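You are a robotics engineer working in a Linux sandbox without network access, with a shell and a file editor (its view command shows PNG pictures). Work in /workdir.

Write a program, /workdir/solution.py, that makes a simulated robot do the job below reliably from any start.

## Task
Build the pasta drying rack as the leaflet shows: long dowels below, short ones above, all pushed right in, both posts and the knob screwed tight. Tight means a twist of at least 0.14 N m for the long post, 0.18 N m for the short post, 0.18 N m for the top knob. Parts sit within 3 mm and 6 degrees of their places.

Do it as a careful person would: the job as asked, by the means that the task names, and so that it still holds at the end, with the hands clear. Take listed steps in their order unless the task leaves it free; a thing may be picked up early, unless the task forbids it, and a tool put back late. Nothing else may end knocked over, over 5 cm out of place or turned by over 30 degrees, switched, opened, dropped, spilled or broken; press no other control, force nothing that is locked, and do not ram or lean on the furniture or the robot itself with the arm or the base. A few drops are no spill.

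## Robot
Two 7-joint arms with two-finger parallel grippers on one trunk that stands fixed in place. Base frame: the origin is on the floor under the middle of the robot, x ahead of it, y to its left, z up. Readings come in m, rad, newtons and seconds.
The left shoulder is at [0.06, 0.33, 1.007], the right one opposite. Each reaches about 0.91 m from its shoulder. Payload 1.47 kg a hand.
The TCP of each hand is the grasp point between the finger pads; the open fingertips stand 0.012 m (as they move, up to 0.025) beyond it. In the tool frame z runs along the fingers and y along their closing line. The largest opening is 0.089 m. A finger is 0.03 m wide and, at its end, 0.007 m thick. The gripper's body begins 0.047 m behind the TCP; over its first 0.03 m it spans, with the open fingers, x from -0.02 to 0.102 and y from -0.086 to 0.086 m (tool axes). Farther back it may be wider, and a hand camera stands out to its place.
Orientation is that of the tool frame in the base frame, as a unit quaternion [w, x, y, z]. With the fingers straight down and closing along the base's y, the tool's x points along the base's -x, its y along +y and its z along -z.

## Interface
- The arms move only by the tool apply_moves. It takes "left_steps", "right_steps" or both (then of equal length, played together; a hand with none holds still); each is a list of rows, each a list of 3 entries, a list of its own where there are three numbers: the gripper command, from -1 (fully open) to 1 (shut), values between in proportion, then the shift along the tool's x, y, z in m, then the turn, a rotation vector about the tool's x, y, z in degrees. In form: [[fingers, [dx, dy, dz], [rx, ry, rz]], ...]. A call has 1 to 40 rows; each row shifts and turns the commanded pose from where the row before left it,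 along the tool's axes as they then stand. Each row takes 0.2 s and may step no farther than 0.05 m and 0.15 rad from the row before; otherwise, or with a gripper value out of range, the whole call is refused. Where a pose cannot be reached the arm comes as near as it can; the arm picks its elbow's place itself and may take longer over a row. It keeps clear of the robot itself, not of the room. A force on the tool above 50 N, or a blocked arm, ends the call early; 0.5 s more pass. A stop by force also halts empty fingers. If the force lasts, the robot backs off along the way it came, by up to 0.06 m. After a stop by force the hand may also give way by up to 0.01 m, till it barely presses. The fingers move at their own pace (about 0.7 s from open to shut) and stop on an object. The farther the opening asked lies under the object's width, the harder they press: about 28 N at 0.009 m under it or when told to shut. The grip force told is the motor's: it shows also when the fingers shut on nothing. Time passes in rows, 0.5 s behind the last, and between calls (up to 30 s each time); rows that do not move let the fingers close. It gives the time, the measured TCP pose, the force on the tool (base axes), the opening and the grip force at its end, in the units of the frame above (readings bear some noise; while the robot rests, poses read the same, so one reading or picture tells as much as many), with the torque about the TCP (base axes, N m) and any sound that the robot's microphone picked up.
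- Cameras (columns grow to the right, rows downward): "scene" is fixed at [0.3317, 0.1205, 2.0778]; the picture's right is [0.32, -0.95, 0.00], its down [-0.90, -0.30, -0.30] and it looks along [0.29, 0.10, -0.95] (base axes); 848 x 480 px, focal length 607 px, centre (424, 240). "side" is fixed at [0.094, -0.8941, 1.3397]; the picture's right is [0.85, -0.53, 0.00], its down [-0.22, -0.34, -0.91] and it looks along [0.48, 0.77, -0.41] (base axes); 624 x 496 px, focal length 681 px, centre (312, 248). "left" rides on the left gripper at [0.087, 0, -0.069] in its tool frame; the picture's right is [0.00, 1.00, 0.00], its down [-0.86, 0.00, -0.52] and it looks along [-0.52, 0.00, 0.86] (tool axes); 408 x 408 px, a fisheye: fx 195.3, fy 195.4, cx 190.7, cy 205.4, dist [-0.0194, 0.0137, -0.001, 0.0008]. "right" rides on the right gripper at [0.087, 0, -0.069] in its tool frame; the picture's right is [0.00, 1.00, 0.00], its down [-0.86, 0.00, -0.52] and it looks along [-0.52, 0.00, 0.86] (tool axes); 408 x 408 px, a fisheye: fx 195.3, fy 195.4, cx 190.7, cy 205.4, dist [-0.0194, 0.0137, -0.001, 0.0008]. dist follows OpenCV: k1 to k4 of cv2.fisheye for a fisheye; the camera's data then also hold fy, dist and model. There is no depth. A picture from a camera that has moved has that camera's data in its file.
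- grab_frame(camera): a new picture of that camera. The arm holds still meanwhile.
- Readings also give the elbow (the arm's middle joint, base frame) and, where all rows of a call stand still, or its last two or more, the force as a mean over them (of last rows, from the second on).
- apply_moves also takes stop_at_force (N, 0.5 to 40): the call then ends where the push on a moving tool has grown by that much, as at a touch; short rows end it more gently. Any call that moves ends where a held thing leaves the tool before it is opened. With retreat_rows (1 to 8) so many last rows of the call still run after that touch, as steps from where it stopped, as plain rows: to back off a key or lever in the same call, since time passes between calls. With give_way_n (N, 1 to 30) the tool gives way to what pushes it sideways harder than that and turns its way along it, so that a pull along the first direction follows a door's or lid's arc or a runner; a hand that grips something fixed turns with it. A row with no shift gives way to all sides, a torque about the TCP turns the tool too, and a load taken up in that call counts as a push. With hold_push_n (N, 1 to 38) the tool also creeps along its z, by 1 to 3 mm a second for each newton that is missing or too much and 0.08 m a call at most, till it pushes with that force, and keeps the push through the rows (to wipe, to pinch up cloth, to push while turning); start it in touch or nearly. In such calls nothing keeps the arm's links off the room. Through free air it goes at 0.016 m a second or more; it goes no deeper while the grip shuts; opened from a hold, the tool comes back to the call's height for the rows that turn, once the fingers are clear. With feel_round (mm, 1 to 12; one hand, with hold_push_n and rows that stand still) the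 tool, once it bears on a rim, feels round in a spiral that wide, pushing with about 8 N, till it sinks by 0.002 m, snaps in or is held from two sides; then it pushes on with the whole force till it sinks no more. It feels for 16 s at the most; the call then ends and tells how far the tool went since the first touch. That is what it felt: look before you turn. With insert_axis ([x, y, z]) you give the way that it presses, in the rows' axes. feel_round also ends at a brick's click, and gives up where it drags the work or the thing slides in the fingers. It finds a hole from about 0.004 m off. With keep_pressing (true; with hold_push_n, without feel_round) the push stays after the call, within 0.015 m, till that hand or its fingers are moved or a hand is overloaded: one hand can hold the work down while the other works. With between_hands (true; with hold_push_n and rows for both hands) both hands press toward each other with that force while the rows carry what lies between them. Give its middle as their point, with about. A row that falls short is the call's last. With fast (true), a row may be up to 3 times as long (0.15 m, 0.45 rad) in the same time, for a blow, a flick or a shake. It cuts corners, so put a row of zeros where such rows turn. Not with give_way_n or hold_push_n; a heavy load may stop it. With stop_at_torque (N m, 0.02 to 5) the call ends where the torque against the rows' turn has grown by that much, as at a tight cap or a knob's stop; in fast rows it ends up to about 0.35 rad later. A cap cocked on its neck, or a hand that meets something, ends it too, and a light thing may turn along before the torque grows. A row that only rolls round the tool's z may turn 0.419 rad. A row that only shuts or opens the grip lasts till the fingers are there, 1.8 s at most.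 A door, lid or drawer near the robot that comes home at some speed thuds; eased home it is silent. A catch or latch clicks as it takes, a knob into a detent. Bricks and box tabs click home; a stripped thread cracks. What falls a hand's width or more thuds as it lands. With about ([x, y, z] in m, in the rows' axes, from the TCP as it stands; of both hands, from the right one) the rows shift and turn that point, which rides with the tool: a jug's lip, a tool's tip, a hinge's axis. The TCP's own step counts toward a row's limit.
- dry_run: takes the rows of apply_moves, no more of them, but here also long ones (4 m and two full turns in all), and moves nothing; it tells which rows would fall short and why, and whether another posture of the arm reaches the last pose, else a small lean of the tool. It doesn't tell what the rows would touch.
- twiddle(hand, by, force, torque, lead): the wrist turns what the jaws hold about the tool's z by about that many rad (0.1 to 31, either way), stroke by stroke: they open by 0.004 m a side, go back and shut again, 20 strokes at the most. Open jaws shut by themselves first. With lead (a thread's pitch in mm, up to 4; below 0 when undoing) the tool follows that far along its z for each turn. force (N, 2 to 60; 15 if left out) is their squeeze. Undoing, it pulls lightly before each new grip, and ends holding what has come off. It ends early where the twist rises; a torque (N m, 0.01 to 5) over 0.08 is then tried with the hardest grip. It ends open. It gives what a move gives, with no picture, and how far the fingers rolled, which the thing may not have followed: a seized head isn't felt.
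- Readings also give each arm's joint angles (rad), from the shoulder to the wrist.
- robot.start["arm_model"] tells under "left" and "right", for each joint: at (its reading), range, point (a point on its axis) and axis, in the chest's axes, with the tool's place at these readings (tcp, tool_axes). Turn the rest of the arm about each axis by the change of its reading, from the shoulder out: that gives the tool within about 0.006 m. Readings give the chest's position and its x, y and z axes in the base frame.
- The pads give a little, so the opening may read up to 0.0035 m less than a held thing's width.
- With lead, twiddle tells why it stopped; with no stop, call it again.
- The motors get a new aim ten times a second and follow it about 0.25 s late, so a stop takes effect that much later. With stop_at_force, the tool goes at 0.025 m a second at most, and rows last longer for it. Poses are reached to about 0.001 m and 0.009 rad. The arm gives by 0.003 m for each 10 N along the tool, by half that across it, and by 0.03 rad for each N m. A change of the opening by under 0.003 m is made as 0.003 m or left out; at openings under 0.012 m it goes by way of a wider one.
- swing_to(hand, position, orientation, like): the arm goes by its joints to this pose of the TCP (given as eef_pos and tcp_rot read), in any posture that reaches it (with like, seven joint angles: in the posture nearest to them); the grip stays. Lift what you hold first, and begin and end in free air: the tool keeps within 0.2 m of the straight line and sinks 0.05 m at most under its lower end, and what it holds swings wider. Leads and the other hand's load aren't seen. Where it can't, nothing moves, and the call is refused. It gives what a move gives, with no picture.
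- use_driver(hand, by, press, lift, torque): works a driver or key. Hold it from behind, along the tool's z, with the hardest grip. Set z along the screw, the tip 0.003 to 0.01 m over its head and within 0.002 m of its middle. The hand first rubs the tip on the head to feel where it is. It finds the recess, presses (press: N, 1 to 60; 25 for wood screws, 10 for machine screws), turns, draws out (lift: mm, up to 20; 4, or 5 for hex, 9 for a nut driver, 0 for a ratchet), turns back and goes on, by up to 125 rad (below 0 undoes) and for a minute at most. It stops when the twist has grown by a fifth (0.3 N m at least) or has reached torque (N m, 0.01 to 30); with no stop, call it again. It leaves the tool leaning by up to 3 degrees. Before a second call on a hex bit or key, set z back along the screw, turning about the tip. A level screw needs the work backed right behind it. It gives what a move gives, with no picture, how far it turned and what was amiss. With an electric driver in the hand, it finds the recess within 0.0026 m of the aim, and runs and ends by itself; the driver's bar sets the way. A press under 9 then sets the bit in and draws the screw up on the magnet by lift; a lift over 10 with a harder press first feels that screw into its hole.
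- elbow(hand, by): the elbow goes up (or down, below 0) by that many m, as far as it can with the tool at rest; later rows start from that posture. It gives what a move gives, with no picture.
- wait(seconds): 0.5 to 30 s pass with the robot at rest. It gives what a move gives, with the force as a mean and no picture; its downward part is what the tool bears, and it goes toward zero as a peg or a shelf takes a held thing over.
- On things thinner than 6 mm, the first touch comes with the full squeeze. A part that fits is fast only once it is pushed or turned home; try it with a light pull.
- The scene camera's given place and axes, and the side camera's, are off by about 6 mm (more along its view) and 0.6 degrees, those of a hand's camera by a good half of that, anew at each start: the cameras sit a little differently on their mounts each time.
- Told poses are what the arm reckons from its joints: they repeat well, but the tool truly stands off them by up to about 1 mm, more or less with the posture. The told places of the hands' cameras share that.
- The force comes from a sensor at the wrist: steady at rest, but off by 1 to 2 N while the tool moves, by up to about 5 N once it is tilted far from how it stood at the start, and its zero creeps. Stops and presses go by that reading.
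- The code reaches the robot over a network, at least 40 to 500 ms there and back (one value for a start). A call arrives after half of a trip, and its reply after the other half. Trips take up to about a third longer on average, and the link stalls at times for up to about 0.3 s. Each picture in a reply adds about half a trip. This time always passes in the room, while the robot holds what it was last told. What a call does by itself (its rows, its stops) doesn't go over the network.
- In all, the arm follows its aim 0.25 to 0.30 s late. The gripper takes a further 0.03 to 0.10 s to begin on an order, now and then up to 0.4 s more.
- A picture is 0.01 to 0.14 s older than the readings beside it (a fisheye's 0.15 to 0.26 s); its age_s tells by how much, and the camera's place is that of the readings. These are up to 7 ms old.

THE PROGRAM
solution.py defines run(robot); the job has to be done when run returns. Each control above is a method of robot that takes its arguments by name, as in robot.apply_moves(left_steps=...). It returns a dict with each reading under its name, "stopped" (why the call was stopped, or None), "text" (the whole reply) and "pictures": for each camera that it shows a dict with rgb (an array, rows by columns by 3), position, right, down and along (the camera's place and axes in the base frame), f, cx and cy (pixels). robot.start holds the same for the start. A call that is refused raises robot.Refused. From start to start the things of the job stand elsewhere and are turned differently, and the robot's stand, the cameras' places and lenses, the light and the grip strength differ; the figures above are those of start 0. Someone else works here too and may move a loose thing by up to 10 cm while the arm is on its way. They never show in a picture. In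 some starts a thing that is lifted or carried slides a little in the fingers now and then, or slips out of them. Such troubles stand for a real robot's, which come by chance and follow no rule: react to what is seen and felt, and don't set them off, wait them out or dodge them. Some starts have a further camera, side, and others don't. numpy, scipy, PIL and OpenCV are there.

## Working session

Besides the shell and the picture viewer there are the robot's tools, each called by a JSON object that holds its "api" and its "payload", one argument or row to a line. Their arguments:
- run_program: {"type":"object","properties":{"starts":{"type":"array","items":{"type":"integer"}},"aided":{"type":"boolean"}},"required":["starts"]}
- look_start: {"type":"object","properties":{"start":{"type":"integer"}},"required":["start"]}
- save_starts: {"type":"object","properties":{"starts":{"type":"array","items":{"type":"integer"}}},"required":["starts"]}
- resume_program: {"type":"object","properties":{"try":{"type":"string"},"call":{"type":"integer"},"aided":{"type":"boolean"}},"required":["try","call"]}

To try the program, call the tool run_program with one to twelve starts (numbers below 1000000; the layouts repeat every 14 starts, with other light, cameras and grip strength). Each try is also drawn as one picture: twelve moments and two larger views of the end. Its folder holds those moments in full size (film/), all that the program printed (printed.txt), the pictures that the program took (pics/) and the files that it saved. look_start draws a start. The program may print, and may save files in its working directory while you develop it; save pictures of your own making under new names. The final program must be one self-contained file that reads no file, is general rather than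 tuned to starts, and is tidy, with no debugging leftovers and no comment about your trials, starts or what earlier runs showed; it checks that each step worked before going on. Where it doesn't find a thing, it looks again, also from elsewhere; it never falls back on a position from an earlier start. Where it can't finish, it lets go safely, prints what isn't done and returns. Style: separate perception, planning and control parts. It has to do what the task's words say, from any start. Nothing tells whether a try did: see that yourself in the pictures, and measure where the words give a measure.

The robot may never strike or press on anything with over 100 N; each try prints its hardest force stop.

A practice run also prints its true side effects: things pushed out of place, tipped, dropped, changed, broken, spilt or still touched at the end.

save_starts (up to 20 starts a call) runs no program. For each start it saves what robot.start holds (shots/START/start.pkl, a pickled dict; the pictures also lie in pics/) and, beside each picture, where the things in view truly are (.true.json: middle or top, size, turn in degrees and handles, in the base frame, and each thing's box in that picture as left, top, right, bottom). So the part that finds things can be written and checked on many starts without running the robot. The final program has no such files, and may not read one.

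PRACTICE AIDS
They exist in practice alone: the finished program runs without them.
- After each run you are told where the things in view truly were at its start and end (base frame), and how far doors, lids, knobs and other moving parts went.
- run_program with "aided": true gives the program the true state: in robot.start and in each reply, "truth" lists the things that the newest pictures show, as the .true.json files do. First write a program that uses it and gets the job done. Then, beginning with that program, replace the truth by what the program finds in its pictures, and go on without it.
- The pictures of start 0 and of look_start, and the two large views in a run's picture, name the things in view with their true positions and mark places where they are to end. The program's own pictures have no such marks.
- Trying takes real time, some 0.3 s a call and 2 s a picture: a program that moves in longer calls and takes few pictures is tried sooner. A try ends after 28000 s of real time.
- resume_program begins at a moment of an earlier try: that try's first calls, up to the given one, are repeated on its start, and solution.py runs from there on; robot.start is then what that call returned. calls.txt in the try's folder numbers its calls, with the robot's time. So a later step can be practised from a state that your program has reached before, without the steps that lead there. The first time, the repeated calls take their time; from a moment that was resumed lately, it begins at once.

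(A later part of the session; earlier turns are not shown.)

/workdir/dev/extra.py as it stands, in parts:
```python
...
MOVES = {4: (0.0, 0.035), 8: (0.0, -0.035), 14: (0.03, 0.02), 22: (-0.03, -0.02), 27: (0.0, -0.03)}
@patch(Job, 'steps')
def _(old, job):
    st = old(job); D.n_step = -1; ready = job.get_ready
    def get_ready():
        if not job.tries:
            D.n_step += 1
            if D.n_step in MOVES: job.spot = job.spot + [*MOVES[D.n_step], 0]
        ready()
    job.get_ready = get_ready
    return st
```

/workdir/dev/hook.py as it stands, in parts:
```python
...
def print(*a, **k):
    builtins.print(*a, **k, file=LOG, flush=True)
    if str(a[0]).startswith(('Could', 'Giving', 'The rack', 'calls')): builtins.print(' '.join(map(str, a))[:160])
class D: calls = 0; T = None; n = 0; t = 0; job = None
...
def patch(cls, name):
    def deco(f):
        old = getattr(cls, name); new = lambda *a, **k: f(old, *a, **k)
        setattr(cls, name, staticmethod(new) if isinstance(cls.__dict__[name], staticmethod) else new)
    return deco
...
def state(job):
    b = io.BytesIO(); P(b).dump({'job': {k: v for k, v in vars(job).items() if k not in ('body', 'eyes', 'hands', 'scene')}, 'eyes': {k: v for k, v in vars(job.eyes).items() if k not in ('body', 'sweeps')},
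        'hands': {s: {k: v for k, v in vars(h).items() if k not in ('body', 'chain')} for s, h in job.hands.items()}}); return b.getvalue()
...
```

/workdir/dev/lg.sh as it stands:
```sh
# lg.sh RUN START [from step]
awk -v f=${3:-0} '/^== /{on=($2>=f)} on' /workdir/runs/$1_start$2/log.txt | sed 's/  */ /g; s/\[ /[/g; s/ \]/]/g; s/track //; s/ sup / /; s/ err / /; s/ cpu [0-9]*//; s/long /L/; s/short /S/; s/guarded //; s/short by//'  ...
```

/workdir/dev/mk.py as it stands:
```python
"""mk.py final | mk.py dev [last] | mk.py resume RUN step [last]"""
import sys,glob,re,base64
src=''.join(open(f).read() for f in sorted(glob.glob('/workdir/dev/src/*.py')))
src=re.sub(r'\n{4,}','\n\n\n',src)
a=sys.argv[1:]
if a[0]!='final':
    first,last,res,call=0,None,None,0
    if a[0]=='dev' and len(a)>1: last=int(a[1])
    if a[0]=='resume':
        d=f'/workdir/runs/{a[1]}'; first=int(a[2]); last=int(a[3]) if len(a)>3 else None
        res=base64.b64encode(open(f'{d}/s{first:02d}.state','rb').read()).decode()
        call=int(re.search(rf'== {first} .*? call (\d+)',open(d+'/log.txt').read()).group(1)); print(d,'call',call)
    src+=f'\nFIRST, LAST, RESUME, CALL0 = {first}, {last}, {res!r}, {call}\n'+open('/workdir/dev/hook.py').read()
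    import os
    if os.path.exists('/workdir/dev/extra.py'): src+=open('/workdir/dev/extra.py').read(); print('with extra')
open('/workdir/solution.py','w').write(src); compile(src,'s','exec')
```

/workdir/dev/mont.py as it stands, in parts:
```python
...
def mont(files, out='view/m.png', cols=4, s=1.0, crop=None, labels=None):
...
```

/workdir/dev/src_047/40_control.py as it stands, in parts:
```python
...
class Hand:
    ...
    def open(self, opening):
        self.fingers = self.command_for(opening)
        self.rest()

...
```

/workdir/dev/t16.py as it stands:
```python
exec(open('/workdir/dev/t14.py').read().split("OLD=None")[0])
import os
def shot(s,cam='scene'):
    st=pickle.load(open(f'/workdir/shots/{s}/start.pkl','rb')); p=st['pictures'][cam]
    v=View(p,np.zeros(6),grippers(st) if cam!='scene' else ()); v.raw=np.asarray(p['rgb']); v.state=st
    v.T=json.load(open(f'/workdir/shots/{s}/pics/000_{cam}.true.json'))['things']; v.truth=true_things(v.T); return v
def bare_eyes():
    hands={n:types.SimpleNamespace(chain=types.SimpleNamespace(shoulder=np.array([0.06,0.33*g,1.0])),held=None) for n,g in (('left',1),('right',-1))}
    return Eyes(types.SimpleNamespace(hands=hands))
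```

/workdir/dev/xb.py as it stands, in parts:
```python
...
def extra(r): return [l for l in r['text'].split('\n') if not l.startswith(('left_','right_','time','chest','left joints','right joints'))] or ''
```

{"api": "run_program", "payload": {
  "starts": [8,9,11,12],
  "aided": true
}}

```text
start 8: the program crashed; ended at 0 s after 0 calls; force stops 0; side effects: none; picture: runs/048_start8/film.png
truly, at the start (base frame, m): drying rack foot middle [0.691, 0.124, 0.757], turned -77.0 degrees; hub middle [0.604, 0.346, 0.758], turned -87.0 degrees; long dowel middle [0.66, 0.414, 0.761], turned -87.0 degrees; long dowel middle [0.657, 0.454, 0.761], turned -87.0 degrees; long dowel middle [0.655, 0.494, 0.761], turned -87.0 degrees; long dowel middle [0.652, 0.534, 0.761], turned -87.0 degrees; hub middle [0.629, -0.053, 0.758], turned -94.0 degrees; short dowel middle [0.685, -0.122, 0.761], turned -94.0 degrees; short dowel middle [0.682, -0.162, 0.761], turned -94.0 degrees; short dowel middle [0.68, -0.202, 0.761], turned -94.0 degrees; short dowel middle [0.677, -0.242, 0.761], turned -94.0 degrees; long post middle [0.788, 0.362, 0.816], turned -87.0 degrees; short post middle [0.813, -0.07, 0.795], turned -94.0 degrees; top knob middle [0.724, -0.064, 0.763], turned -94.0 degrees; grey rack tray middle [0.708, -0.148, 0.749], turned -94.0 degrees; blue rack tray middle [0.683, 0.441, 0.749], turned -87.0 degrees
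truly, at the end (base frame, m): drying rack foot middle [0.691, 0.124, 0.757], turned -77.0 degrees; hub middle [0.604, 0.346, 0.758], turned -87.0 degrees; long dowel middle [0.66, 0.414, 0.761], turned -87.0 degrees; long dowel middle [0.657, 0.454, 0.761], turned -87.0 degrees; long dowel middle [0.655, 0.494, 0.761], turned -87.0 degrees; long dowel middle [0.652, 0.534, 0.761], turned -87.0 degrees; hub middle [0.629, -0.053, 0.758], turned -94.0 degrees; short dowel middle [0.685, -0.122, 0.761], turned -94.0 degrees; short dowel middle [0.682, -0.162, 0.761], turned -94.0 degrees; short dowel middle [0.68, -0.202, 0.761], turned -94.0 degrees; short dowel middle [0.677, -0.242, 0.761], turned -94.0 degrees; long post middle [0.788, 0.362, 0.816], turned -87.0 degrees; short post middle [0.813, -0.07, 0.795], turned -94.0 degrees; top knob middle [0.724, -0.064, 0.763], turned -94.0 degrees; grey rack tray middle [0.708, -0.148, 0.749], turned -94.0 degrees; blue rack tray middle [0.683, 0.441, 0.749], turned -87.0 degrees
Traceback (most recent call last):
  File "solution.py", line 2115, in run
    D.calls = CALL0; _run(Proxy(robot)); print('calls', D.calls, 't', D.t)
                     ~~~~^^^^^^^^^^^^^^
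  File "solution.py", line 1944, in run
    action(*arguments)
    ~~~~~~^^^^^^^^^^^^
  File "solution.py", line 2109, in f
    if not job.tries: open(f's{i:02d}.state', 'wb').write(state(job))
                                                          ~~~~~^^^^^
  File "solution.py", line 2011, in state
    b = io.BytesIO(); P(b).dump({'job': {k: v for k, v in vars(job).items() if k not in ('body', 'eyes', 'hands', 'scene')}, 'eyes': {k: v for k, v in vars(job.eyes).items() if k not in ('body', 'sweeps')},
                      ~~~~~~~~~^^^^^^^^^^^^^^^^^^^^^^^^^^^^^^^^^^^^^^^^^^^^^^^^^^^^^^^^^^^^^^^^^^^^^^^^^^^^^^^^^^^^^^^^^^^^^^^^^^^^^^^^^^^^^^^^^^^^^^^^^^^^^^^^^^^^^^^^^^^^^^^^^^^^^^^^^^^^^^^^^^^^^^^^^^^^^^^
AttributeError: Can't get local object '_.<locals>.get_ready'

start 9: the program crashed; ended at 0 s after 0 calls; force stops 0; side effects: none; picture: runs/048_start9/film.png
truly, at the start (base frame, m): drying rack foot middle [0.715, 0.052, 0.757], turned -154.0 degrees; hub middle [0.65, 0.242, 0.758], turned -89.0 degrees; long dowel middle [0.709, 0.307, 0.761], turned -89.0 degrees; long dowel middle [0.709, 0.347, 0.761], turned -89.0 degrees; long dowel middle [0.708, 0.387, 0.761], turned -89.0 degrees; long dowel middle [0.708, 0.427, 0.761], turned -89.0 degrees; hub middle [0.637, -0.145, 0.758], turned -94.0 degrees; short dowel middle [0.692, -0.214, 0.761], turned -94.0 degrees; short dowel middle [0.69, -0.254, 0.761], turned -94.0 degrees; short dowel middle [0.687, -0.294, 0.761], turned -94.0 degrees; short dowel middle [0.684, -0.334, 0.761], turned -94.0 degrees; long post middle [0.835, 0.249, 0.816], turned -89.0 degrees; short post middle [0.822, -0.163, 0.795], turned -94.0 degrees; top knob middle [0.732, -0.157, 0.763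], turned -94.0 degrees; blue rack tray middle [0.734, 0.333, 0.749], turned -89.0 degrees
truly, at the end (base frame, m): drying rack foot middle [0.715, 0.052, 0.757], turned -154.0 degrees; hub middle [0.65, 0.242, 0.758], turned -89.0 degrees; long dowel middle [0.709, 0.307, 0.761], turned -89.0 degrees; long dowel middle [0.709, 0.347, 0.761], turned -89.0 degrees; long dowel middle [0.708, 0.387, 0.761], turned -89.0 degrees; long dowel middle [0.708, 0.427, 0.761], turned -89.0 degrees; hub middle [0.637, -0.145, 0.758], turned -94.0 degrees; short dowel middle [0.692, -0.214, 0.761], turned -94.0 degrees; short dowel middle [0.69, -0.254, 0.761], turned -94.0 degrees; short dowel middle [0.687, -0.294, 0.761], turned -94.0 degrees; short dowel middle [0.684, -0.334, 0.761], turned -94.0 degrees; long post middle [0.835, 0.249, 0.816], turned -89.0 degrees; short post middle [0.822, -0.163, 0.795], turned -94.0 degrees; top knob middle [0.732, -0.157, 0.763], turned -94.0 degrees; blue rack tray middle [0.734, 0.333, 0.749], turned -89.0 degrees
Traceback (most recent call last):
  File "solution.py", line 2115, in run
    D.calls = CALL0; _run(Proxy(robot)); print('calls', D.calls, 't', D.t)
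                     ~~~~^^^^^^^^^^^^^^
  File "solution.py", line 1944, in run
    action(*arguments)
    ~~~~~~^^^^^^^^^^^^
  File "solution.py", line 2109, in f
    if not job.tries: open(f's{i:02d}.state', 'wb').write(state(job))
                                                          ~~~~~^^^^^
  File "solution.py", line 2011, in state
    b = io.BytesIO(); P(b).dump({'job': {k: v for k, v in vars(job).items() if k not in ('body', 'eyes', 'hands', 'scene')}, 'eyes': {k: v for k, v in vars(job.eyes).items() if k not in ('body', 'sweeps')},
                      ~~~~~~~~~^^^^^^^^^^^^^^^^^^^^^^^^^^^^^^^^^^^^^^^^^^^^^^^^^^^^^^^^^^^^^^^^^^^^^^^^^^^^^^^^^^^^^^^^^^^^^^^^^^^^^^^^^^^^^^^^^^^^^^^^^^^^^^^^^^^^^^^^^^^^^^^^^^^^^^^^^^^^^^^^^^^^^^^^^^^^^^^
AttributeError: Can't get local object '_.<locals>.get_ready'

start 11: the program crashed; ended at 0 s after 0 calls; force stops 0; side effects: none; picture: runs/048_start11/film.png
truly, at the start (base frame, m): drying rack foot middle [0.695, 0.037, 0.757], turned 177.0 degrees; hub middle [0.614, 0.232, 0.758], turned -86.0 degrees; long dowel middle [0.67, 0.301, 0.761], turned -86.0 degrees; long dowel middle [0.667, 0.341, 0.761], turned -86.0 degrees; long dowel middle [0.664, 0.381, 0.761], turned -86.0 degrees; long dowel middle [0.662, 0.421, 0.761], turned -86.0 degrees; hub middle [0.644, -0.143, 0.758], turned -100.0 degrees; short dowel middle [0.691, -0.217, 0.761], turned -100.0 degrees; short dowel middle [0.684, -0.256, 0.761], turned -100.0 degrees; short dowel middle [0.677, -0.296, 0.761], turned -100.0 degrees; short dowel middle [0.67, -0.335, 0.761], turned -100.0 degrees; long post middle [0.798, 0.249, 0.816], turned -86.0 degrees; short post middle [0.825, -0.18, 0.795], turned -100.0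 degrees; top knob middle [0.736, -0.164, 0.763], turned -100.0 degrees; blue rack tray middle [0.693, 0.328, 0.749], turned -86.0 degrees; grey rack tray middle [0.712, -0.246, 0.749], turned -100.0 degrees
truly, at the end (base frame, m): drying rack foot middle [0.695, 0.037, 0.757], turned 177.0 degrees; hub middle [0.614, 0.232, 0.758], turned -86.0 degrees; long dowel middle [0.67, 0.301, 0.761], turned -86.0 degrees; long dowel middle [0.667, 0.341, 0.761], turned -86.0 degrees; long dowel middle [0.664, 0.381, 0.761], turned -86.0 degrees; long dowel middle [0.662, 0.421, 0.761], turned -86.0 degrees; hub middle [0.644, -0.143, 0.758], turned -100.0 degrees; short dowel middle [0.691, -0.217, 0.761], turned -100.0 degrees; short dowel middle [0.684, -0.256, 0.761], turned -100.0 degrees; short dowel middle [0.677, -0.296, 0.761], turned -100.0 degrees; short dowel middle [0.67, -0.335, 0.761], turned -100.0 degrees; long post middle [0.798, 0.249, 0.816], turned -86.0 degrees; short post middle [0.825, -0.18, 0.795], turned -100.0 degrees; top knob middle [0.736, -0.164, 0.763], turned -100.0 degrees; blue rack tray middle [0.693, 0.328, 0.749], turned -86.0 degrees; grey rack tray middle [0.712, -0.246, 0.749], turned -100.0 degrees
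Traceback (most recent call last):
  File "solution.py", line 2115, in run
    D.calls = CALL0; _run(Proxy(robot)); print('calls', D.calls, 't', D.t)
                     ~~~~^^^^^^^^^^^^^^
  File "solution.py", line 1944, in run
    action(*arguments)
    ~~~~~~^^^^^^^^^^^^
  File "solution.py", line 2109, in f
    if not job.tries: open(f's{i:02d}.state', 'wb').write(state(job))
                                                          ~~~~~^^^^^
  File "solution.py", line 2011, in state
    b = io.BytesIO(); P(b).dump({'job': {k: v for k, v in vars(job).items() if k not in ('body', 'eyes', 'hands', 'scene')}, 'eyes': {k: v for k, v in vars(job.eyes).items() if k not in ('body', 'sweeps')},
                      ~~~~~~~~~^^^^^^^^^^^^^^^^^^^^^^^^^^^^^^^^^^^^^^^^^^^^^^^^^^^^^^^^^^^^^^^^^^^^^^^^^^^^^^^^^^^^^^^^^^^^^^^^^^^^^^^^^^^^^^^^^^^^^^^^^^^^^^^^^^^^^^^^^^^^^^^^^^^^^^^^^^^^^^^^^^^^^^^^^^^^^^^
AttributeError: Can't get local object '_.<locals>.get_ready'

start 12: the program crashed; ended at 0 s after 0 calls; force stops 0; side effects: none; picture: runs/048_start12/film.png
truly, at the start (base frame, m): drying rack foot middle [0.72, 0.155, 0.757], turned -176.0 degrees; hub middle [0.606, 0.361, 0.758], turned -98.0 degrees; long dowel middle [0.674, 0.417, 0.761], turned -98.0 degrees; long dowel middle [0.68, 0.457, 0.761], turned -98.0 degrees; long dowel middle [0.685, 0.496, 0.761], turned -98.0 degrees; long dowel middle [0.691, 0.536, 0.761], turned -98.0 degrees; hub middle [0.61, -0.055, 0.758], turned -90.0 degrees; short dowel middle [0.67, -0.12, 0.761], turned -90.0 degrees; short dowel middle [0.67, -0.16, 0.761], turned -90.0 degrees; short dowel middle [0.67, -0.2, 0.761], turned -90.0 degrees; short dowel middle [0.67, -0.24, 0.761], turned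 -90.0 degrees; long post middle [0.79, 0.34, 0.816], turned -98.0 degrees; short post middle [0.795, -0.06, 0.795], turned -90.0 degrees; top knob middle [0.705, -0.06, 0.763], turned -90.0 degrees; grey rack tray middle [0.695, -0.145, 0.749], turned -90.0 degrees
truly, at the end (base frame, m): drying rack foot middle [0.72, 0.155, 0.757], turned -176.0 degrees; hub middle [0.606, 0.361, 0.758], turned -98.0 degrees; long dowel middle [0.674, 0.417, 0.761], turned -98.0 degrees; long dowel middle [0.68, 0.457, 0.761], turned -98.0 degrees; long dowel middle [0.685, 0.496, 0.761], turned -98.0 degrees; long dowel middle [0.691, 0.536, 0.761], turned -98.0 degrees; hub middle [0.61, -0.055, 0.758], turned -90.0 degrees; short dowel middle [0.67, -0.12, 0.761], turned -90.0 degrees; short dowel middle [0.67, -0.16, 0.761], turned -90.0 degrees; short dowel middle [0.67, -0.2, 0.761], turned -90.0 degrees; short dowel middle [0.67, -0.24, 0.761], turned -90.0 degrees; long post middle [0.79, 0.34, 0.816], turned -98.0 degrees; short post middle [0.795, -0.06, 0.795], turned -90.0 degrees; top knob middle [0.705, -0.06, 0.763], turned -90.0 degrees; grey rack tray middle [0.695, -0.145, 0.749], turned -90.0 degrees
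Traceback (most recent call last):
  File "solution.py", line 2115, in run
    D.calls = CALL0; _run(Proxy(robot)); print('calls', D.calls, 't', D.t)
                     ~~~~^^^^^^^^^^^^^^
  File "solution.py", line 1944, in run
    action(*arguments)
    ~~~~~~^^^^^^^^^^^^
  File "solution.py", line 2109, in f
    if not job.tries: open(f's{i:02d}.state', 'wb').write(state(job))
                                                          ~~~~~^^^^^
  File "solution.py", line 2011, in state
    b = io.BytesIO(); P(b).dump({'job': {k: v for k, v in vars(job).items() if k not in ('body', 'eyes', 'hands', 'scene')}, 'eyes': {k: v for k, v in vars(job.eyes).items() if k not in ('body', 'sweeps')},
                      ~~~~~~~~~^^^^^^^^^^^^^^^^^^^^^^^^^^^^^^^^^^^^^^^^^^^^^^^^^^^^^^^^^^^^^^^^^^^^^^^^^^^^^^^^^^^^^^^^^^^^^^^^^^^^^^^^^^^^^^^^^^^^^^^^^^^^^^^^^^^^^^^^^^^^^^^^^^^^^^^^^^^^^^^^^^^^^^^^^^^^^^^
AttributeError: Can't get local object '_.<locals>.get_ready'
```

```bash
cd /workdir && python - <<'EOF'
s=open('dev/extra.py').read()
s=s[:s.index("@patch(Job, 'steps')")]+'''D.n_step = -1
@patch(Job, 'get_ready')
def _(old, job):
    if not job.tries:
        D.n_step += 1
        if D.n_step in MOVES: job.spot = job.spot + [*MOVES[D.n_step], 0]
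    old(job)
'''
open('dev/extra.py','w').write(s)
EOF
python dev/mk.py dev
```

```text
with extra
```

{"api": "run_program", "payload": {
  "starts": [8,9,11,12],
  "aided": true
}}

```text
start 8: the program ran to its end; ended at 2076 s after 1515 calls; force stops 0; side effects: none; picture: runs/049_start8/film.png
truly, at the start (base frame, m): drying rack foot middle [0.691, 0.124, 0.757], turned -77.0 degrees; hub middle [0.604, 0.346, 0.758], turned -87.0 degrees; long dowel middle [0.66, 0.414, 0.761], turned -87.0 degrees; long dowel middle [0.657, 0.454, 0.761], turned -87.0 degrees; long dowel middle [0.655, 0.494, 0.761], turned -87.0 degrees; long dowel middle [0.652, 0.534, 0.761], turned -87.0 degrees; hub middle [0.629, -0.053, 0.758], turned -94.0 degrees; short dowel middle [0.685, -0.122, 0.761], turned -94.0 degrees; short dowel middle [0.682, -0.162, 0.761], turned -94.0 degrees; short dowel middle [0.68, -0.202, 0.761], turned -94.0 degrees; short dowel middle [0.677, -0.242, 0.761], turned -94.0 degrees; long post middle [0.788, 0.362, 0.816], turned -87.0 degrees; short post middle [0.813, -0.07, 0.795], turned -94.0 degrees; top knob middle [0.724, -0.064, 0.763], turned -94.0 degrees; grey rack tray middle [0.708, -0.148, 0.749], turned -94.0 degrees; blue rack tray middle [0.683, 0.441, 0.749], turned -87.0 degrees
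truly, at the end (base frame, m): drying rack foot middle [0.603, 0.13, 0.757], turned -101.0 degrees; hub middle [0.603, 0.13, 0.88], turned 120.0 degrees; long dowel middle [0.679, 0.174, 0.877], turned 120.0 degrees; long dowel middle [0.646, 0.053, 0.879], turned 29.0 degrees; long dowel middle [0.527, 0.085, 0.878], turned -59.0 degrees; long dowel middle [0.559, 0.206, 0.878], turned -150.0 degrees; hub middle [0.603, 0.13, 0.968], turned 0.0 degrees; short dowel middle [0.717, -0.122, 0.761], turned -90.0 degrees; short dowel middle [0.6, 0.198, 0.969], turned -177.0 degrees; short dowel middle [0.702, -0.065, 0.75], turned -45.0 degrees; short dowel middle [0.535, 0.128, 0.968], turned -87.0 degrees; long post middle [0.603, 0.13, 0.834], turned -153.0 degrees; short post middle [0.603, 0.13, 0.943], turned 170.0 degrees; top knob middle [0.73, -0.083, 0.761], turned -119.0 degrees
truly, parts that move: white pizza box left side turns from 90 (shut) to 0 (open) degrees: 0 at the start, 0 to 0 on the way, 0 at the end; white pizza box left front ear turns from 90 (shut) to 0 (open) degrees: -0 at the start, -0 to -0 on the way, -0 at the end; white pizza box left back ear turns from 90 (shut) to 0 (open) degrees: 0 at the start, 0 to 0 on the way, 0 at the end
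Could not set the short post on: the short post has slipped out of the fingers.
Could not set the short post on: the fingers have missed the short post.
Could not set the short post on: the short post does not go on.
Could not slide a hub onto the short post: the hub has slipped out of the fingers.
Could not slide a hub onto the short post: the hub is not where it was.
Could not push short dowel 1 in: the fingers have met something beside the short dowel.
Could not push short dowel 2 in: the short dowel has slipped out of the fingers.
Could not push short dowel 3 in: the fingers have met something beside the short dowel.
Could not push short dowel 3 in: the fingers have met something beside the short dowel.
Could not push short dowel 3 in: the fingers have met something beside the short dowel.
Could not push short dowel 3 in: the fingers have met something beside the short dowel.
Could not push short dowel 3 in: the fingers have met something beside the short dowel.
Could not push short dowel 3 in: the fingers have met something beside the short dowel.
Giving up. Not done: push short dowel 3 in; turn the hub on; push short dowel 4 in; turn the hub on; stagger the tiers; set the top knob on; screw the top knob 
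calls 1515 t 2076.3

start 9: the program ran to its end; ended at 2602 s after 2079 calls; force stops 0; side effects: pr long1 on the floor; picture: runs/049_start9/film.png
truly, at the start (base frame, m): drying rack foot middle [0.715, 0.052, 0.757], turned -154.0 degrees; hub middle [0.65, 0.242, 0.758], turned -89.0 degrees; long dowel middle [0.709, 0.307, 0.761], turned -89.0 degrees; long dowel middle [0.709, 0.347, 0.761], turned -89.0 degrees; long dowel middle [0.708, 0.387, 0.761], turned -89.0 degrees; long dowel middle [0.708, 0.427, 0.761], turned -89.0 degrees; hub middle [0.637, -0.145, 0.758], turned -94.0 degrees; short dowel middle [0.692, -0.214, 0.761], turned -94.0 degrees; short dowel middle [0.69, -0.254, 0.761], turned -94.0 degrees; short dowel middle [0.687, -0.294, 0.761], turned -94.0 degrees; short dowel middle [0.684, -0.334, 0.761], turned -94.0 degrees; long post middle [0.835, 0.249, 0.816], turned -89.0 degrees; short post middle [0.822, -0.163, 0.795], turned -94.0 degrees; top knob middle [0.732, -0.157, 0.763], turned -94.0 degrees; blue rack tray middle [0.734, 0.333, 0.749], turned -89.0 degrees
truly, at the end (base frame, m): drying rack foot middle [0.597, 0.058, 0.757], turned -137.0 degrees; hub middle [0.597, 0.058, 0.88], turned 131.0 degrees; long dowel middle [0.662, 0.118, 0.877], turned 134.0 degrees; long dowel middle [0.506, -0.073, 0.005], turned -66.0 degrees; long dowel middle [0.653, -0.01, 0.879], turned 39.0 degrees; long dowel middle [0.529, 0.003, 0.878], turned -51.0 degrees; hub middle [0.597, 0.059, 0.968], turned -4.0 degrees; short dowel middle [0.665, 0.055, 0.967], turned 86.0 degrees; short dowel middle [0.603, 0.132, 0.964], turned -11.0 degrees; short dowel middle [0.552, 0.111, 0.877], turned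 -135.0 degrees; short dowel middle [0.527, 0.064, 0.965], turned -89.0 degrees; long post middle [0.597, 0.058, 0.834], turned -108.0 degrees; short post middle [0.597, 0.058, 0.943], turned -119.0 degrees; top knob middle [0.676, -0.024, 0.756], turned 131.0 degrees
Could not push long dowel 2 in: the dowel does not show in the hub.
Could not push long dowel 2 in: [0.5 0.1 0.9] is out of reach of the left arm.
Could not push long dowel 4 in: the long dowel is not where it was.
Could not push long dowel 4 in: the long dowel does not stay in one place.
Could not push long dowel 4 in: the long dowel does not stay in one place.
Could not set the short post on: the short post has slipped out of the fingers.
Could not slide a hub onto the short post: the hub has slipped out of the fingers.
Could not push short dowel 2 in: the short dowel has slipped out of the fingers.
Could not push short dowel 3 in: the short dowel has slipped out of the fingers.
Could not push short dowel 4 in: the short dowel is not where it was.
Could not push short dowel 4 in: no short dowel is to be seen.
Could not push short dowel 4 in: no short dowel is to be seen.
Could not push short dowel 4 in: no short dowel is to be seen.
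Could not push short dowel 4 in: no short dowel is to be seen.
Could not push short dowel 4 in: no short dowel is to be seen.
Giving up. Not done: push short dowel 4 in; turn the hub on; stagger the tiers; set the top knob on; screw the top knob tight; take the hands away
calls 2071 t 2601.9

start 11: the program ran to its end; ended at 1324 s after 1059 calls; force stops 0; side effects: none; picture: runs/049_start11/film.png
truly, at the start (base frame, m): drying rack foot middle [0.695, 0.037, 0.757], turned 177.0 degrees; hub middle [0.614, 0.232, 0.758], turned -86.0 degrees; long dowel middle [0.67, 0.301, 0.761], turned -86.0 degrees; long dowel middle [0.667, 0.341, 0.761], turned -86.0 degrees; long dowel middle [0.664, 0.381, 0.761], turned -86.0 degrees; long dowel middle [0.662, 0.421, 0.761], turned -86.0 degrees; hub middle [0.644, -0.143, 0.758], turned -100.0 degrees; short dowel middle [0.691, -0.217, 0.761], turned -100.0 degrees; short dowel middle [0.684, -0.256, 0.761], turned -100.0 degrees; short dowel middle [0.677, -0.296, 0.761], turned -100.0 degrees; short dowel middle [0.67, -0.335, 0.761], turned -100.0 degrees; long post middle [0.798, 0.249, 0.816], turned -86.0 degrees; short post middle [0.825, -0.18, 0.795], turned -100.0 degrees; top knob middle [0.736, -0.164, 0.763], turned -100.0 degrees; blue rack tray middle [0.693, 0.328, 0.749], turned -86.0 degrees; grey rack tray middle [0.712, -0.246, 0.749], turned -100.0 degrees
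truly, at the end (base frame, m): drying rack foot middle [0.628, 0.055, 0.757], turned 153.0 degrees; hub middle [0.628, 0.055, 0.88], turned 130.0 degrees; long dowel middle [0.696, 0.111, 0.878], turned 129.0 degrees; long dowel middle [0.682, -0.014, 0.879], turned 38.0 degrees; long dowel middle [0.561, -0.002, 0.879], turned -50.0 degrees; long dowel middle [0.571, 0.123, 0.879], turned -140.0 degrees; hub middle [0.23, -0.011, 0.059], turned 5.0 degrees; short dowel middle [0.691, -0.217, 0.761], turned -100.0 degrees; short dowel middle [0.684, -0.256, 0.761], turned -100.0 degrees; short dowel middle [0.677, -0.296, 0.761], turned -100.0 degrees; short dowel middle [0.67, -0.335, 0.761], turned -100.0 degrees; long post middle [0.628, 0.055, 0.834], turned -144.0 degrees; short post middle [0.628, 0.055, 0.943], turned -75.0 degrees; top knob middle [0.736, -0.164, 0.763], turned -100.0 degrees
Could not set the short post on: the short post has slipped out of the fingers.
Could not slide a hub onto the short post: the hub has slipped out of the fingers.
Could not slide a hub onto the short post: the hub has slipped out of the fingers.
Could not slide a hub onto the short post: no hub is to be seen.
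Could not slide a hub onto the short post: no hub is to be seen.
Could not slide a hub onto the short post: no hub is to be seen.
Could not slide a hub onto the short post: no hub is to be seen.
Giving up. Not done: slide a hub onto the short post; turn a hole of that hub to the side; push short dowel 1 in; turn the hub on; push short dowel 2 in; turn t
calls 1059 t 1324.2

start 12: the program ran to its end; ended at 1089 s after 896 calls; force stops 0; side effects: none; picture: runs/049_start12/film.png
truly, at the start (base frame, m): drying rack foot middle [0.72, 0.155, 0.757], turned -176.0 degrees; hub middle [0.606, 0.361, 0.758], turned -98.0 degrees; long dowel middle [0.674, 0.417, 0.761], turned -98.0 degrees; long dowel middle [0.68, 0.457, 0.761], turned -98.0 degrees; long dowel middle [0.685, 0.496, 0.761], turned -98.0 degrees; long dowel middle [0.691, 0.536, 0.761], turned -98.0 degrees; hub middle [0.61, -0.055, 0.758], turned -90.0 degrees; short dowel middle [0.67, -0.12, 0.761], turned -90.0 degrees; short dowel middle [0.67, -0.16, 0.761], turned -90.0 degrees; short dowel middle [0.67, -0.2, 0.761], turned -90.0 degrees; short dowel middle [0.67, -0.24, 0.761], turned -90.0 degrees; long post middle [0.79, 0.34, 0.816], turned -98.0 degrees; short post middle [0.795, -0.06, 0.795], turned -90.0 degrees; top knob middle [0.705, -0.06, 0.763], turned -90.0 degrees; grey rack tray middle [0.695, -0.145, 0.749], turned -90.0 degrees
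truly, at the end (base frame, m): drying rack foot middle [0.626, 0.174, 0.757], turned 159.0 degrees; hub middle [0.626, 0.175, 0.88], turned 135.0 degrees; long dowel middle [0.687, 0.238, 0.878], turned 136.0 degrees; long dowel middle [0.688, 0.113, 0.879], turned 45.0 degrees; long dowel middle [0.565, 0.111, 0.879], turned -43.0 degrees; long dowel middle [0.563, 0.236, 0.88], turned -135.0 degrees; hub middle [0.61, -0.055, 0.758], turned -90.0 degrees; short dowel middle [0.67, -0.12, 0.761], turned -90.0 degrees; short dowel middle [0.67, -0.16, 0.761], turned -90.0 degrees; short dowel middle [0.67, -0.2, 0.761], turned -90.0 degrees; short dowel middle [0.67, -0.24, 0.761], turned -90.0 degrees; long post middle [0.626, 0.174, 0.834], turned -163.0 degrees; short post middle [0.674, -0.05, 0.761], turned -16.0 degrees; top knob middle [0.696, -0.073, 0.763], turned -90.0 degrees
Could not push long dowel 2 in: the dowel does not find the hole.
Could not set the short post on: the short post has slipped out of the fingers.
Could not set the short post on: the fingers have met something beside the short post.
Could not set the short post on: the fingers have met something beside the short post.
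Could not set the short post on: the fingers have met something beside the short post.
Could not set the short post on: the fingers have met something beside the short post.
Could not set the short post on: the fingers have met something beside the short post.
Giving up. Not done: set the short post on; screw the short post tight; slide a hub onto the short post; turn a hole of that hub to the side; push short dowel 1
calls 896 t 1089.2
```

```bash
cd /workdir; cat > dev/lh.sh <<'EOF'
# lh.sh RUN START from to [width]: log without routine looks
sh /workdir/dev/lg.sh $1 $2 $3 3000 | awk -v t=$4 '$2<=t' | sed 's/stroke [^;]*;//g; s/ on #[^;]*;//g; s/ call [0-9]*//; s/Could not [^:]*: /!! /; s/the commanded pose is now the measured one//' | cut -c1-${5:-700}
EOF
sh dev/lh.sh 049 9 6 8 1300; sh dev/lh.sh 049 9 12 12 700
```

```text
== 6 push Ldowel 1 in t 336 | #33 Ldowel [-0.2 -2.5 0.5] dyaw -0.3 slope 0.0; #34 Ldowel [-0.7 -1.1 0.5] dyaw -0.3 slope 0.0; rack #35 [596 92] [-1.2 -0.]; rack #36 [596 92] [0.2 -0.3]; load moved [-0.4 -0.6 0.1] #36 Ldowel 0.77 [-0.8 1. 0.4] dyaw -0.8 slope 0.1; hole 95.4 -1.6; rack #37 [596 92] [-1.4 0.1]; hole 95.5 -1.5; rack #38 [596 92] [-0.1 0.7]; rack #39 [596 92] [-1.4 0.8]; l end Sby [0.3 3.7 0.3] F [-1.9 4.3 1.1]; press F [-3 25 1] yield [2 1 0] 0.2/9 0.6/12 5.7/13 10.7/14 10.7/19 10.9/26; eased [-0.1 -0.1 0.3] [0.2 -0.5 0.6] w 57.6; rack #40 [596 92] [-1.4 0.2]; spokes 0.5 0.0; OUT -0.7 true -0.4 tilt 91 yaw 0;
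== 7 turn the hub on t 410 | DRAW from [594.6 92.2 740.5]; rack #41 [596 92] [-1.6 -0.6]; ! apply_moves 447.3 ['stopped in row 5 (left hand): the held thing left the tool; ']; rack #42 [568 73] [-1.5 -0.5]; rack #43 [568 73] [-1.6 -0.2]; spokes None False;!! the dowel does not show in the hub.; DRAW from [566.4 72.8 740.5]; rack #44 [568 73] [-1. -0.6]; rack #45 [594 55] [-1.6 -0.3]; DRAWN to [592.4 54.7 740.5];
== 8 push Ldowel 2 in t 492 | guess [561.7 83.5 750.5] lying 0.75 pin None; guess [713.4 424.6 750.5] lying 1.00 pin #53 Ldowel 1.00 [-0.3 -0.7 -0.4] dyaw -0.2 slope -0.0; axis [1.0, 0.01, -0.0] [707.7 425.3 760.6]; #54 Ldowel [-1.3 -1.1 0.5] dyaw -0.3 slope 0.0; #55 Ldowel [-1.6 -0.6 0.5] dyaw -0.0 slope 0.0; rack #56 [594 55] [-1.1 -0.6]; rack #57 [594 55] [0.9 -0.2]; load moved [-1.1 -1.4 -0.3] #57 Ldowel 0.78 [-1.1 0.3 -0.2] dyaw 0.1 slope -0.0; hole 135.4 -0.6; rack #58 [594 55] [-0.9 -0.5]; hole 160.8 17.8; ! refused swing_to it found no way there; nothing moved; ! refused swing_to it found no way there; nothing moved; ! refused swing_to it found no way there; nothing moved; ! refused swing_to it found no way there; nothing moved; ! refused swing_to it found no way there; nothing moved; ! refused swing_to it found no way there; nothing moved; ! refused swing_to it found no way there; nothing moved; ! refused swing_to it found no way there; nothing moved; rack #59 [594 55] [-0.1 0.2]; rack #60 [594 55] [-2.1 0.1]; ! apply_moves 593.2 ['stopped in row 1 (right hand): the arm was blocked (hand on something outside); ']; press F [-27 11 0] yield [23 -25 6] 0.9/6 0.4/11 0.3/16 0.8/22 3.1/-4 4.3/3 4.6/10 4.3/16 4.9/19 5.2/25 6.0/29; eased [2.9 -1.5 4.5] [4.6 -4.2 9.9] w 57.9; ! a
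== 8 push Ldowel 2 in t 623 | #63 Ldowel [-0.4 -1.7 0.5] dyaw -0.3 slope 0.0; #64 Ldowel [-0.8 -1.3 0.5] dyaw -0.1 slope 0.0; rack #65 [607 41] [-0.6 0.2]; rack #66 [607 41] [1.2 0.2]; load moved [-1. 0.3 -0.2] #66 Ldowel 0.73 [-1.1 1.4 0.2] dyaw -0.2 slope 0.2; hole 79.8 -0.2; rack #67 [607 41] [-0.4 0.5]; hole 79.4 -0.6; rack #68 [607 41] [0.3 1.]; rack #69 [607 42] [-0.2 -0.]; l end Sby [1.4 5.2 0.8] F [-0.2 6.6 1.2]; press F [3 28 0] yield [2 1 -1] 0.4/10 0.4/14 0.6/18 0.7/22 2.7/25 7.8/25 11.9/25 12.9/28; eased [1.1 -0.4 0.3] [4.4 0.7 0.] w 57.6; rack #70 [606 41] [0.2 0.]; spokes 1.0 -2.1; OUT -0.3 true 0.3 tilt 90 yaw -2; rack #71 [607 41] [-0.2 0.5]; spokes -3.0 -2.1; OUT -0.3 true 0.1 tilt 92 yaw -2;


== 12 push Ldowel 4 in t 791 | None;!! the long dowel is not where it was.;
== 12 push Ldowel 4 in t 804 | guess [745.9 30.3 750.5] lying 0.56 pin None; guess [721. -45.1 750.5] lying 0.77 pin None; guess [710.7 -331.1 750.5] lying 0.57 pin #95 Ldowel 0.95 [51.7 -291.3 -111.5] dyaw 82.0 slope 6.2 TILT 91; axis [-0.99, 0.07, 0.11] [664.7 -332.3 767.5]; grasp right h -4 p 39 skew 0 aL0.000 flaw 0.200; #96 Ldowel [52.8 -251.7 -111.5] dyaw 81.4 slope 0.0 TILT 91; #97 Ldowel [49.4 -290.4 -111.5] dyaw 82.2 slope -0.0 TILT 91; grasp right h -4 p 45 skew 0 aL0.000 flaw 0.200; #98 Ldowel [54.6 -213. -111.5] dyaw 82.2 slope 0.0 TILT 91; grasp left h -24 p 45 skew -20 aL0.000 flaw 0.014; #99 Ldowel [51.5 -251.6 -111.5] dyaw 81.9 slope 0.0 TILT 91; #100 Ldowel [52.8 -213.8 -111
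== 12 push Ldowel 4 in t 948 | grasp left h -24 p 45 skew -20 aL0.000 flaw 0.014; #103 Ldowel [51.4 -251.5 -111.5] dyaw 81.6 slope 0.0 TILT 91; #104 Ldowel [52.7 -213.8 -111.6] dyaw 81.9 slope 0.0 TILT 91; grasp left h -24 p 45 skew -20 aL0.000 flaw 0.014; #105 Ldowel [51.4 -251.6 -111.6] dyaw 81.7 slope 0.0 TILT 91; #106 Ldowel [52.3 -213.9 -111.6] dyaw 81.9 slope 0.0 TILT 91; grasp left h -24 p 45 skew -20 aL0.000 flaw 0.014; #107 Ldowel [51.5 -251.6 -111.6] dyaw 81.6 slope 0.0 TILT 91; #108 Ldowel [52.8 -213.9 -111.6] dyaw 82.0 slope -0.0 TILT 91; grasp left h -24 p 45 skew -20 aL0.000 flaw 0.014; #109 Ldowel [51.1 -251.6 -111.6] dyaw 81.5 slope 0.0 TILT 91; #110 Ldowel [52.4 -213.7 -111.
== 12 push Ldowel 4 in t 1016 | grasp left h -24 p 45 skew -20 aL0.000 flaw 0.014; #111 Ldowel [51.9 -251.4 -111.6] dyaw 81.5 slope 0.0 TILT 91; #112 Ldowel [52.9 -213.7 -111.6] dyaw 82.0 slope -0.0 TILT 91; grasp left h -24 p 45 skew -20 aL0.000 flaw 0.014; #113 Ldowel [51.2 -251.6 -111.6] dyaw 81.7 slope 0.0 TILT 91; #114 Ldowel [52.4 -213.7 -111.6] dyaw 81.9 slope 0.0 TILT 91; grasp left h -24 p 45 skew -20 aL0.000 flaw 0.014; #115 Ldowel [52.1 -251.6 -111.6] dyaw 81.7 slope 0.0 TILT 91; #116 Ldowel [49.5 -252.1 -111.6] dyaw 81.9 slope 0.0 TILT 91; rack #117 [607 47] [-0.9 1.1]; rack #118 [607 47] [0.9 0.3]; load moved [-0.8 -3.5 -7.5] #118 Ldowel 0.77 [-98.7 130. 35.4] dyaw 84.7 slope 4.
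```

```bash
cd /workdir && cat > dev/t21.py <<'EOF'
exec(open('/workdir/dev/t16.py').read())
run=int(sys.argv[1]); ims=[];labs=[]
for a in sys.argv[2:]:
    s,n=map(int,a.split('/'))
    try: v=V(run,s,n); ims.append(cv2.resize(v.raw,(408,408)) if v.camera=='scene' else v.raw); labs.append(f'{s}/{n} {v.camera} {v.by[1]}')
    except Exception as e: print(s,n,e)
mont(ims,cols=min(4,len(ims)) if len(ims)!=6 else 3,s=1.0,labels=labs)
EOF
python dev/t21.py 49 9/41 9/42 9/43 9/45; grep -n "44[0-9]\.[0-9] s\|45[0-9]\.[0-9] s" runs/049_start9/calls.txt | tr '\n' ' '; python - <<'EOF'
exec(open('/workdir/dev/t16.py').read())
for n in (40,41,42,43,44,45):
    v=V(49,9,n); print(n,[(t['name'],t['centre'],t['yaw'],t['tilt']) for t in v.T if t['centre'][2]>0.85], [round(a) for a in v.job['job']['rack'].tiers[-1].spokes], v.state['left_eef_pos'])
EOF
```

```text
339:339 441.0 s apply_moves 340:340 441.8 s apply_moves 341:341 442.6 s apply_moves 342:342 444.3 s apply_moves 343:343 447.3 s apply_moves 344:344 448.1 s apply_moves 345:345 448.9 s apply_moves 346:346 449.7 s apply_moves 347:347 451.3 s apply_moves 348:348 452.4 s apply_moves 349:349 453.5 s wait 350:350 453.6 s grab_frame 351:351 455.4 s swing_to 352:352 457.0 s swing_to 353:353 458.4 s swing_to 354:354 459.9 s swing_to 1117:1117 1441.2 s swing_to 1118:1118 1442.7 s swing_to 1119:1119 1443.8 s wait 1120:1120 1443.9 s grab_frame 1121:1121 1445.0 s wait 1122:1122 1445.1 s grab_frame 1123:1123 1449.5 s apply_moves 1124:1124 1450.4 s apply_moves 1125:1125 1451.3 s apply_moves 1126:1126 1452.2 s apply_moves 1127:1127 1455.9 s apply_moves 1128:1128 1456.7 s apply_moves 1129:1129 1458.1 s apply_moves 1130:1130 1459.1 s apply_moves 1131:1131 1459.9 s apply_moves 1944:1944 2440.2 s wait 1945:1945 2440.3 s grab_frame 1946:1946 2442.5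 s swing_to 1947:1947 2443.6 s wait 1948:1948 2443.7 s grab_frame 1949:1949 2446.4 s swing_to 1950:1950 2447.7 s swing_to 1951:1951 2449.7 s swing_to 1952:1952 2451.0 s swing_to 1953:1953 2452.1 s wait 1954:1954 2452.2 s grab_frame 1955:1955 2453.5 s swing_to 1956:1956 2454.6 s wait 1957:1957 2454.7 s grab_frame 1958:1958 2456.4 s swing_to 1959:1959 2457.4 s wait 1960:1960 2457.5 s grab_frame 1961:1961 2459.6 s swing_to 40 [('hub', [0.596, 0.092, 0.88], -174.0, 1), ('long dowel', [0.586, 0.179, 0.879], -174.0, 91)] [96] [0.5783, 0.2639, 0.95]
41 [('hub', [0.596, 0.092, 0.88], -87.0, 1), ('long dowel', [0.508, 0.087, 0.878], -86.0, 91)] [184] [0.5918, 0.0945, 0.9692]
42 [('hub', [0.568, 0.073, 0.88], -131.0, 1), ('long dowel', [0.504, 0.134, 0.877], -133.0, 93)] [184] [0.5919, 0.0502, 0.9452]
43 [('hub', [0.568, 0.073, 0.88], -131.0, 1), ('long dowel', [0.504, 0.134, 0.877], -133.0, 93)] [184] [0.3954, 0.0606, 0.9501]
44 [('hub', [0.568, 0.073, 0.88], -131.0, 1), ('long dowel', [0.504, 0.134, 0.877], -133.0, 93)] [] [0.5629, 0.0748, 0.9687]
45 [('hub', [0.594, 0.055, 0.881], -134.0, 2), ('long dowel', [0.533, 0.118, 0.874], -136.0, 95)] [] [0.5927, 0.0532, 0.9458]
```

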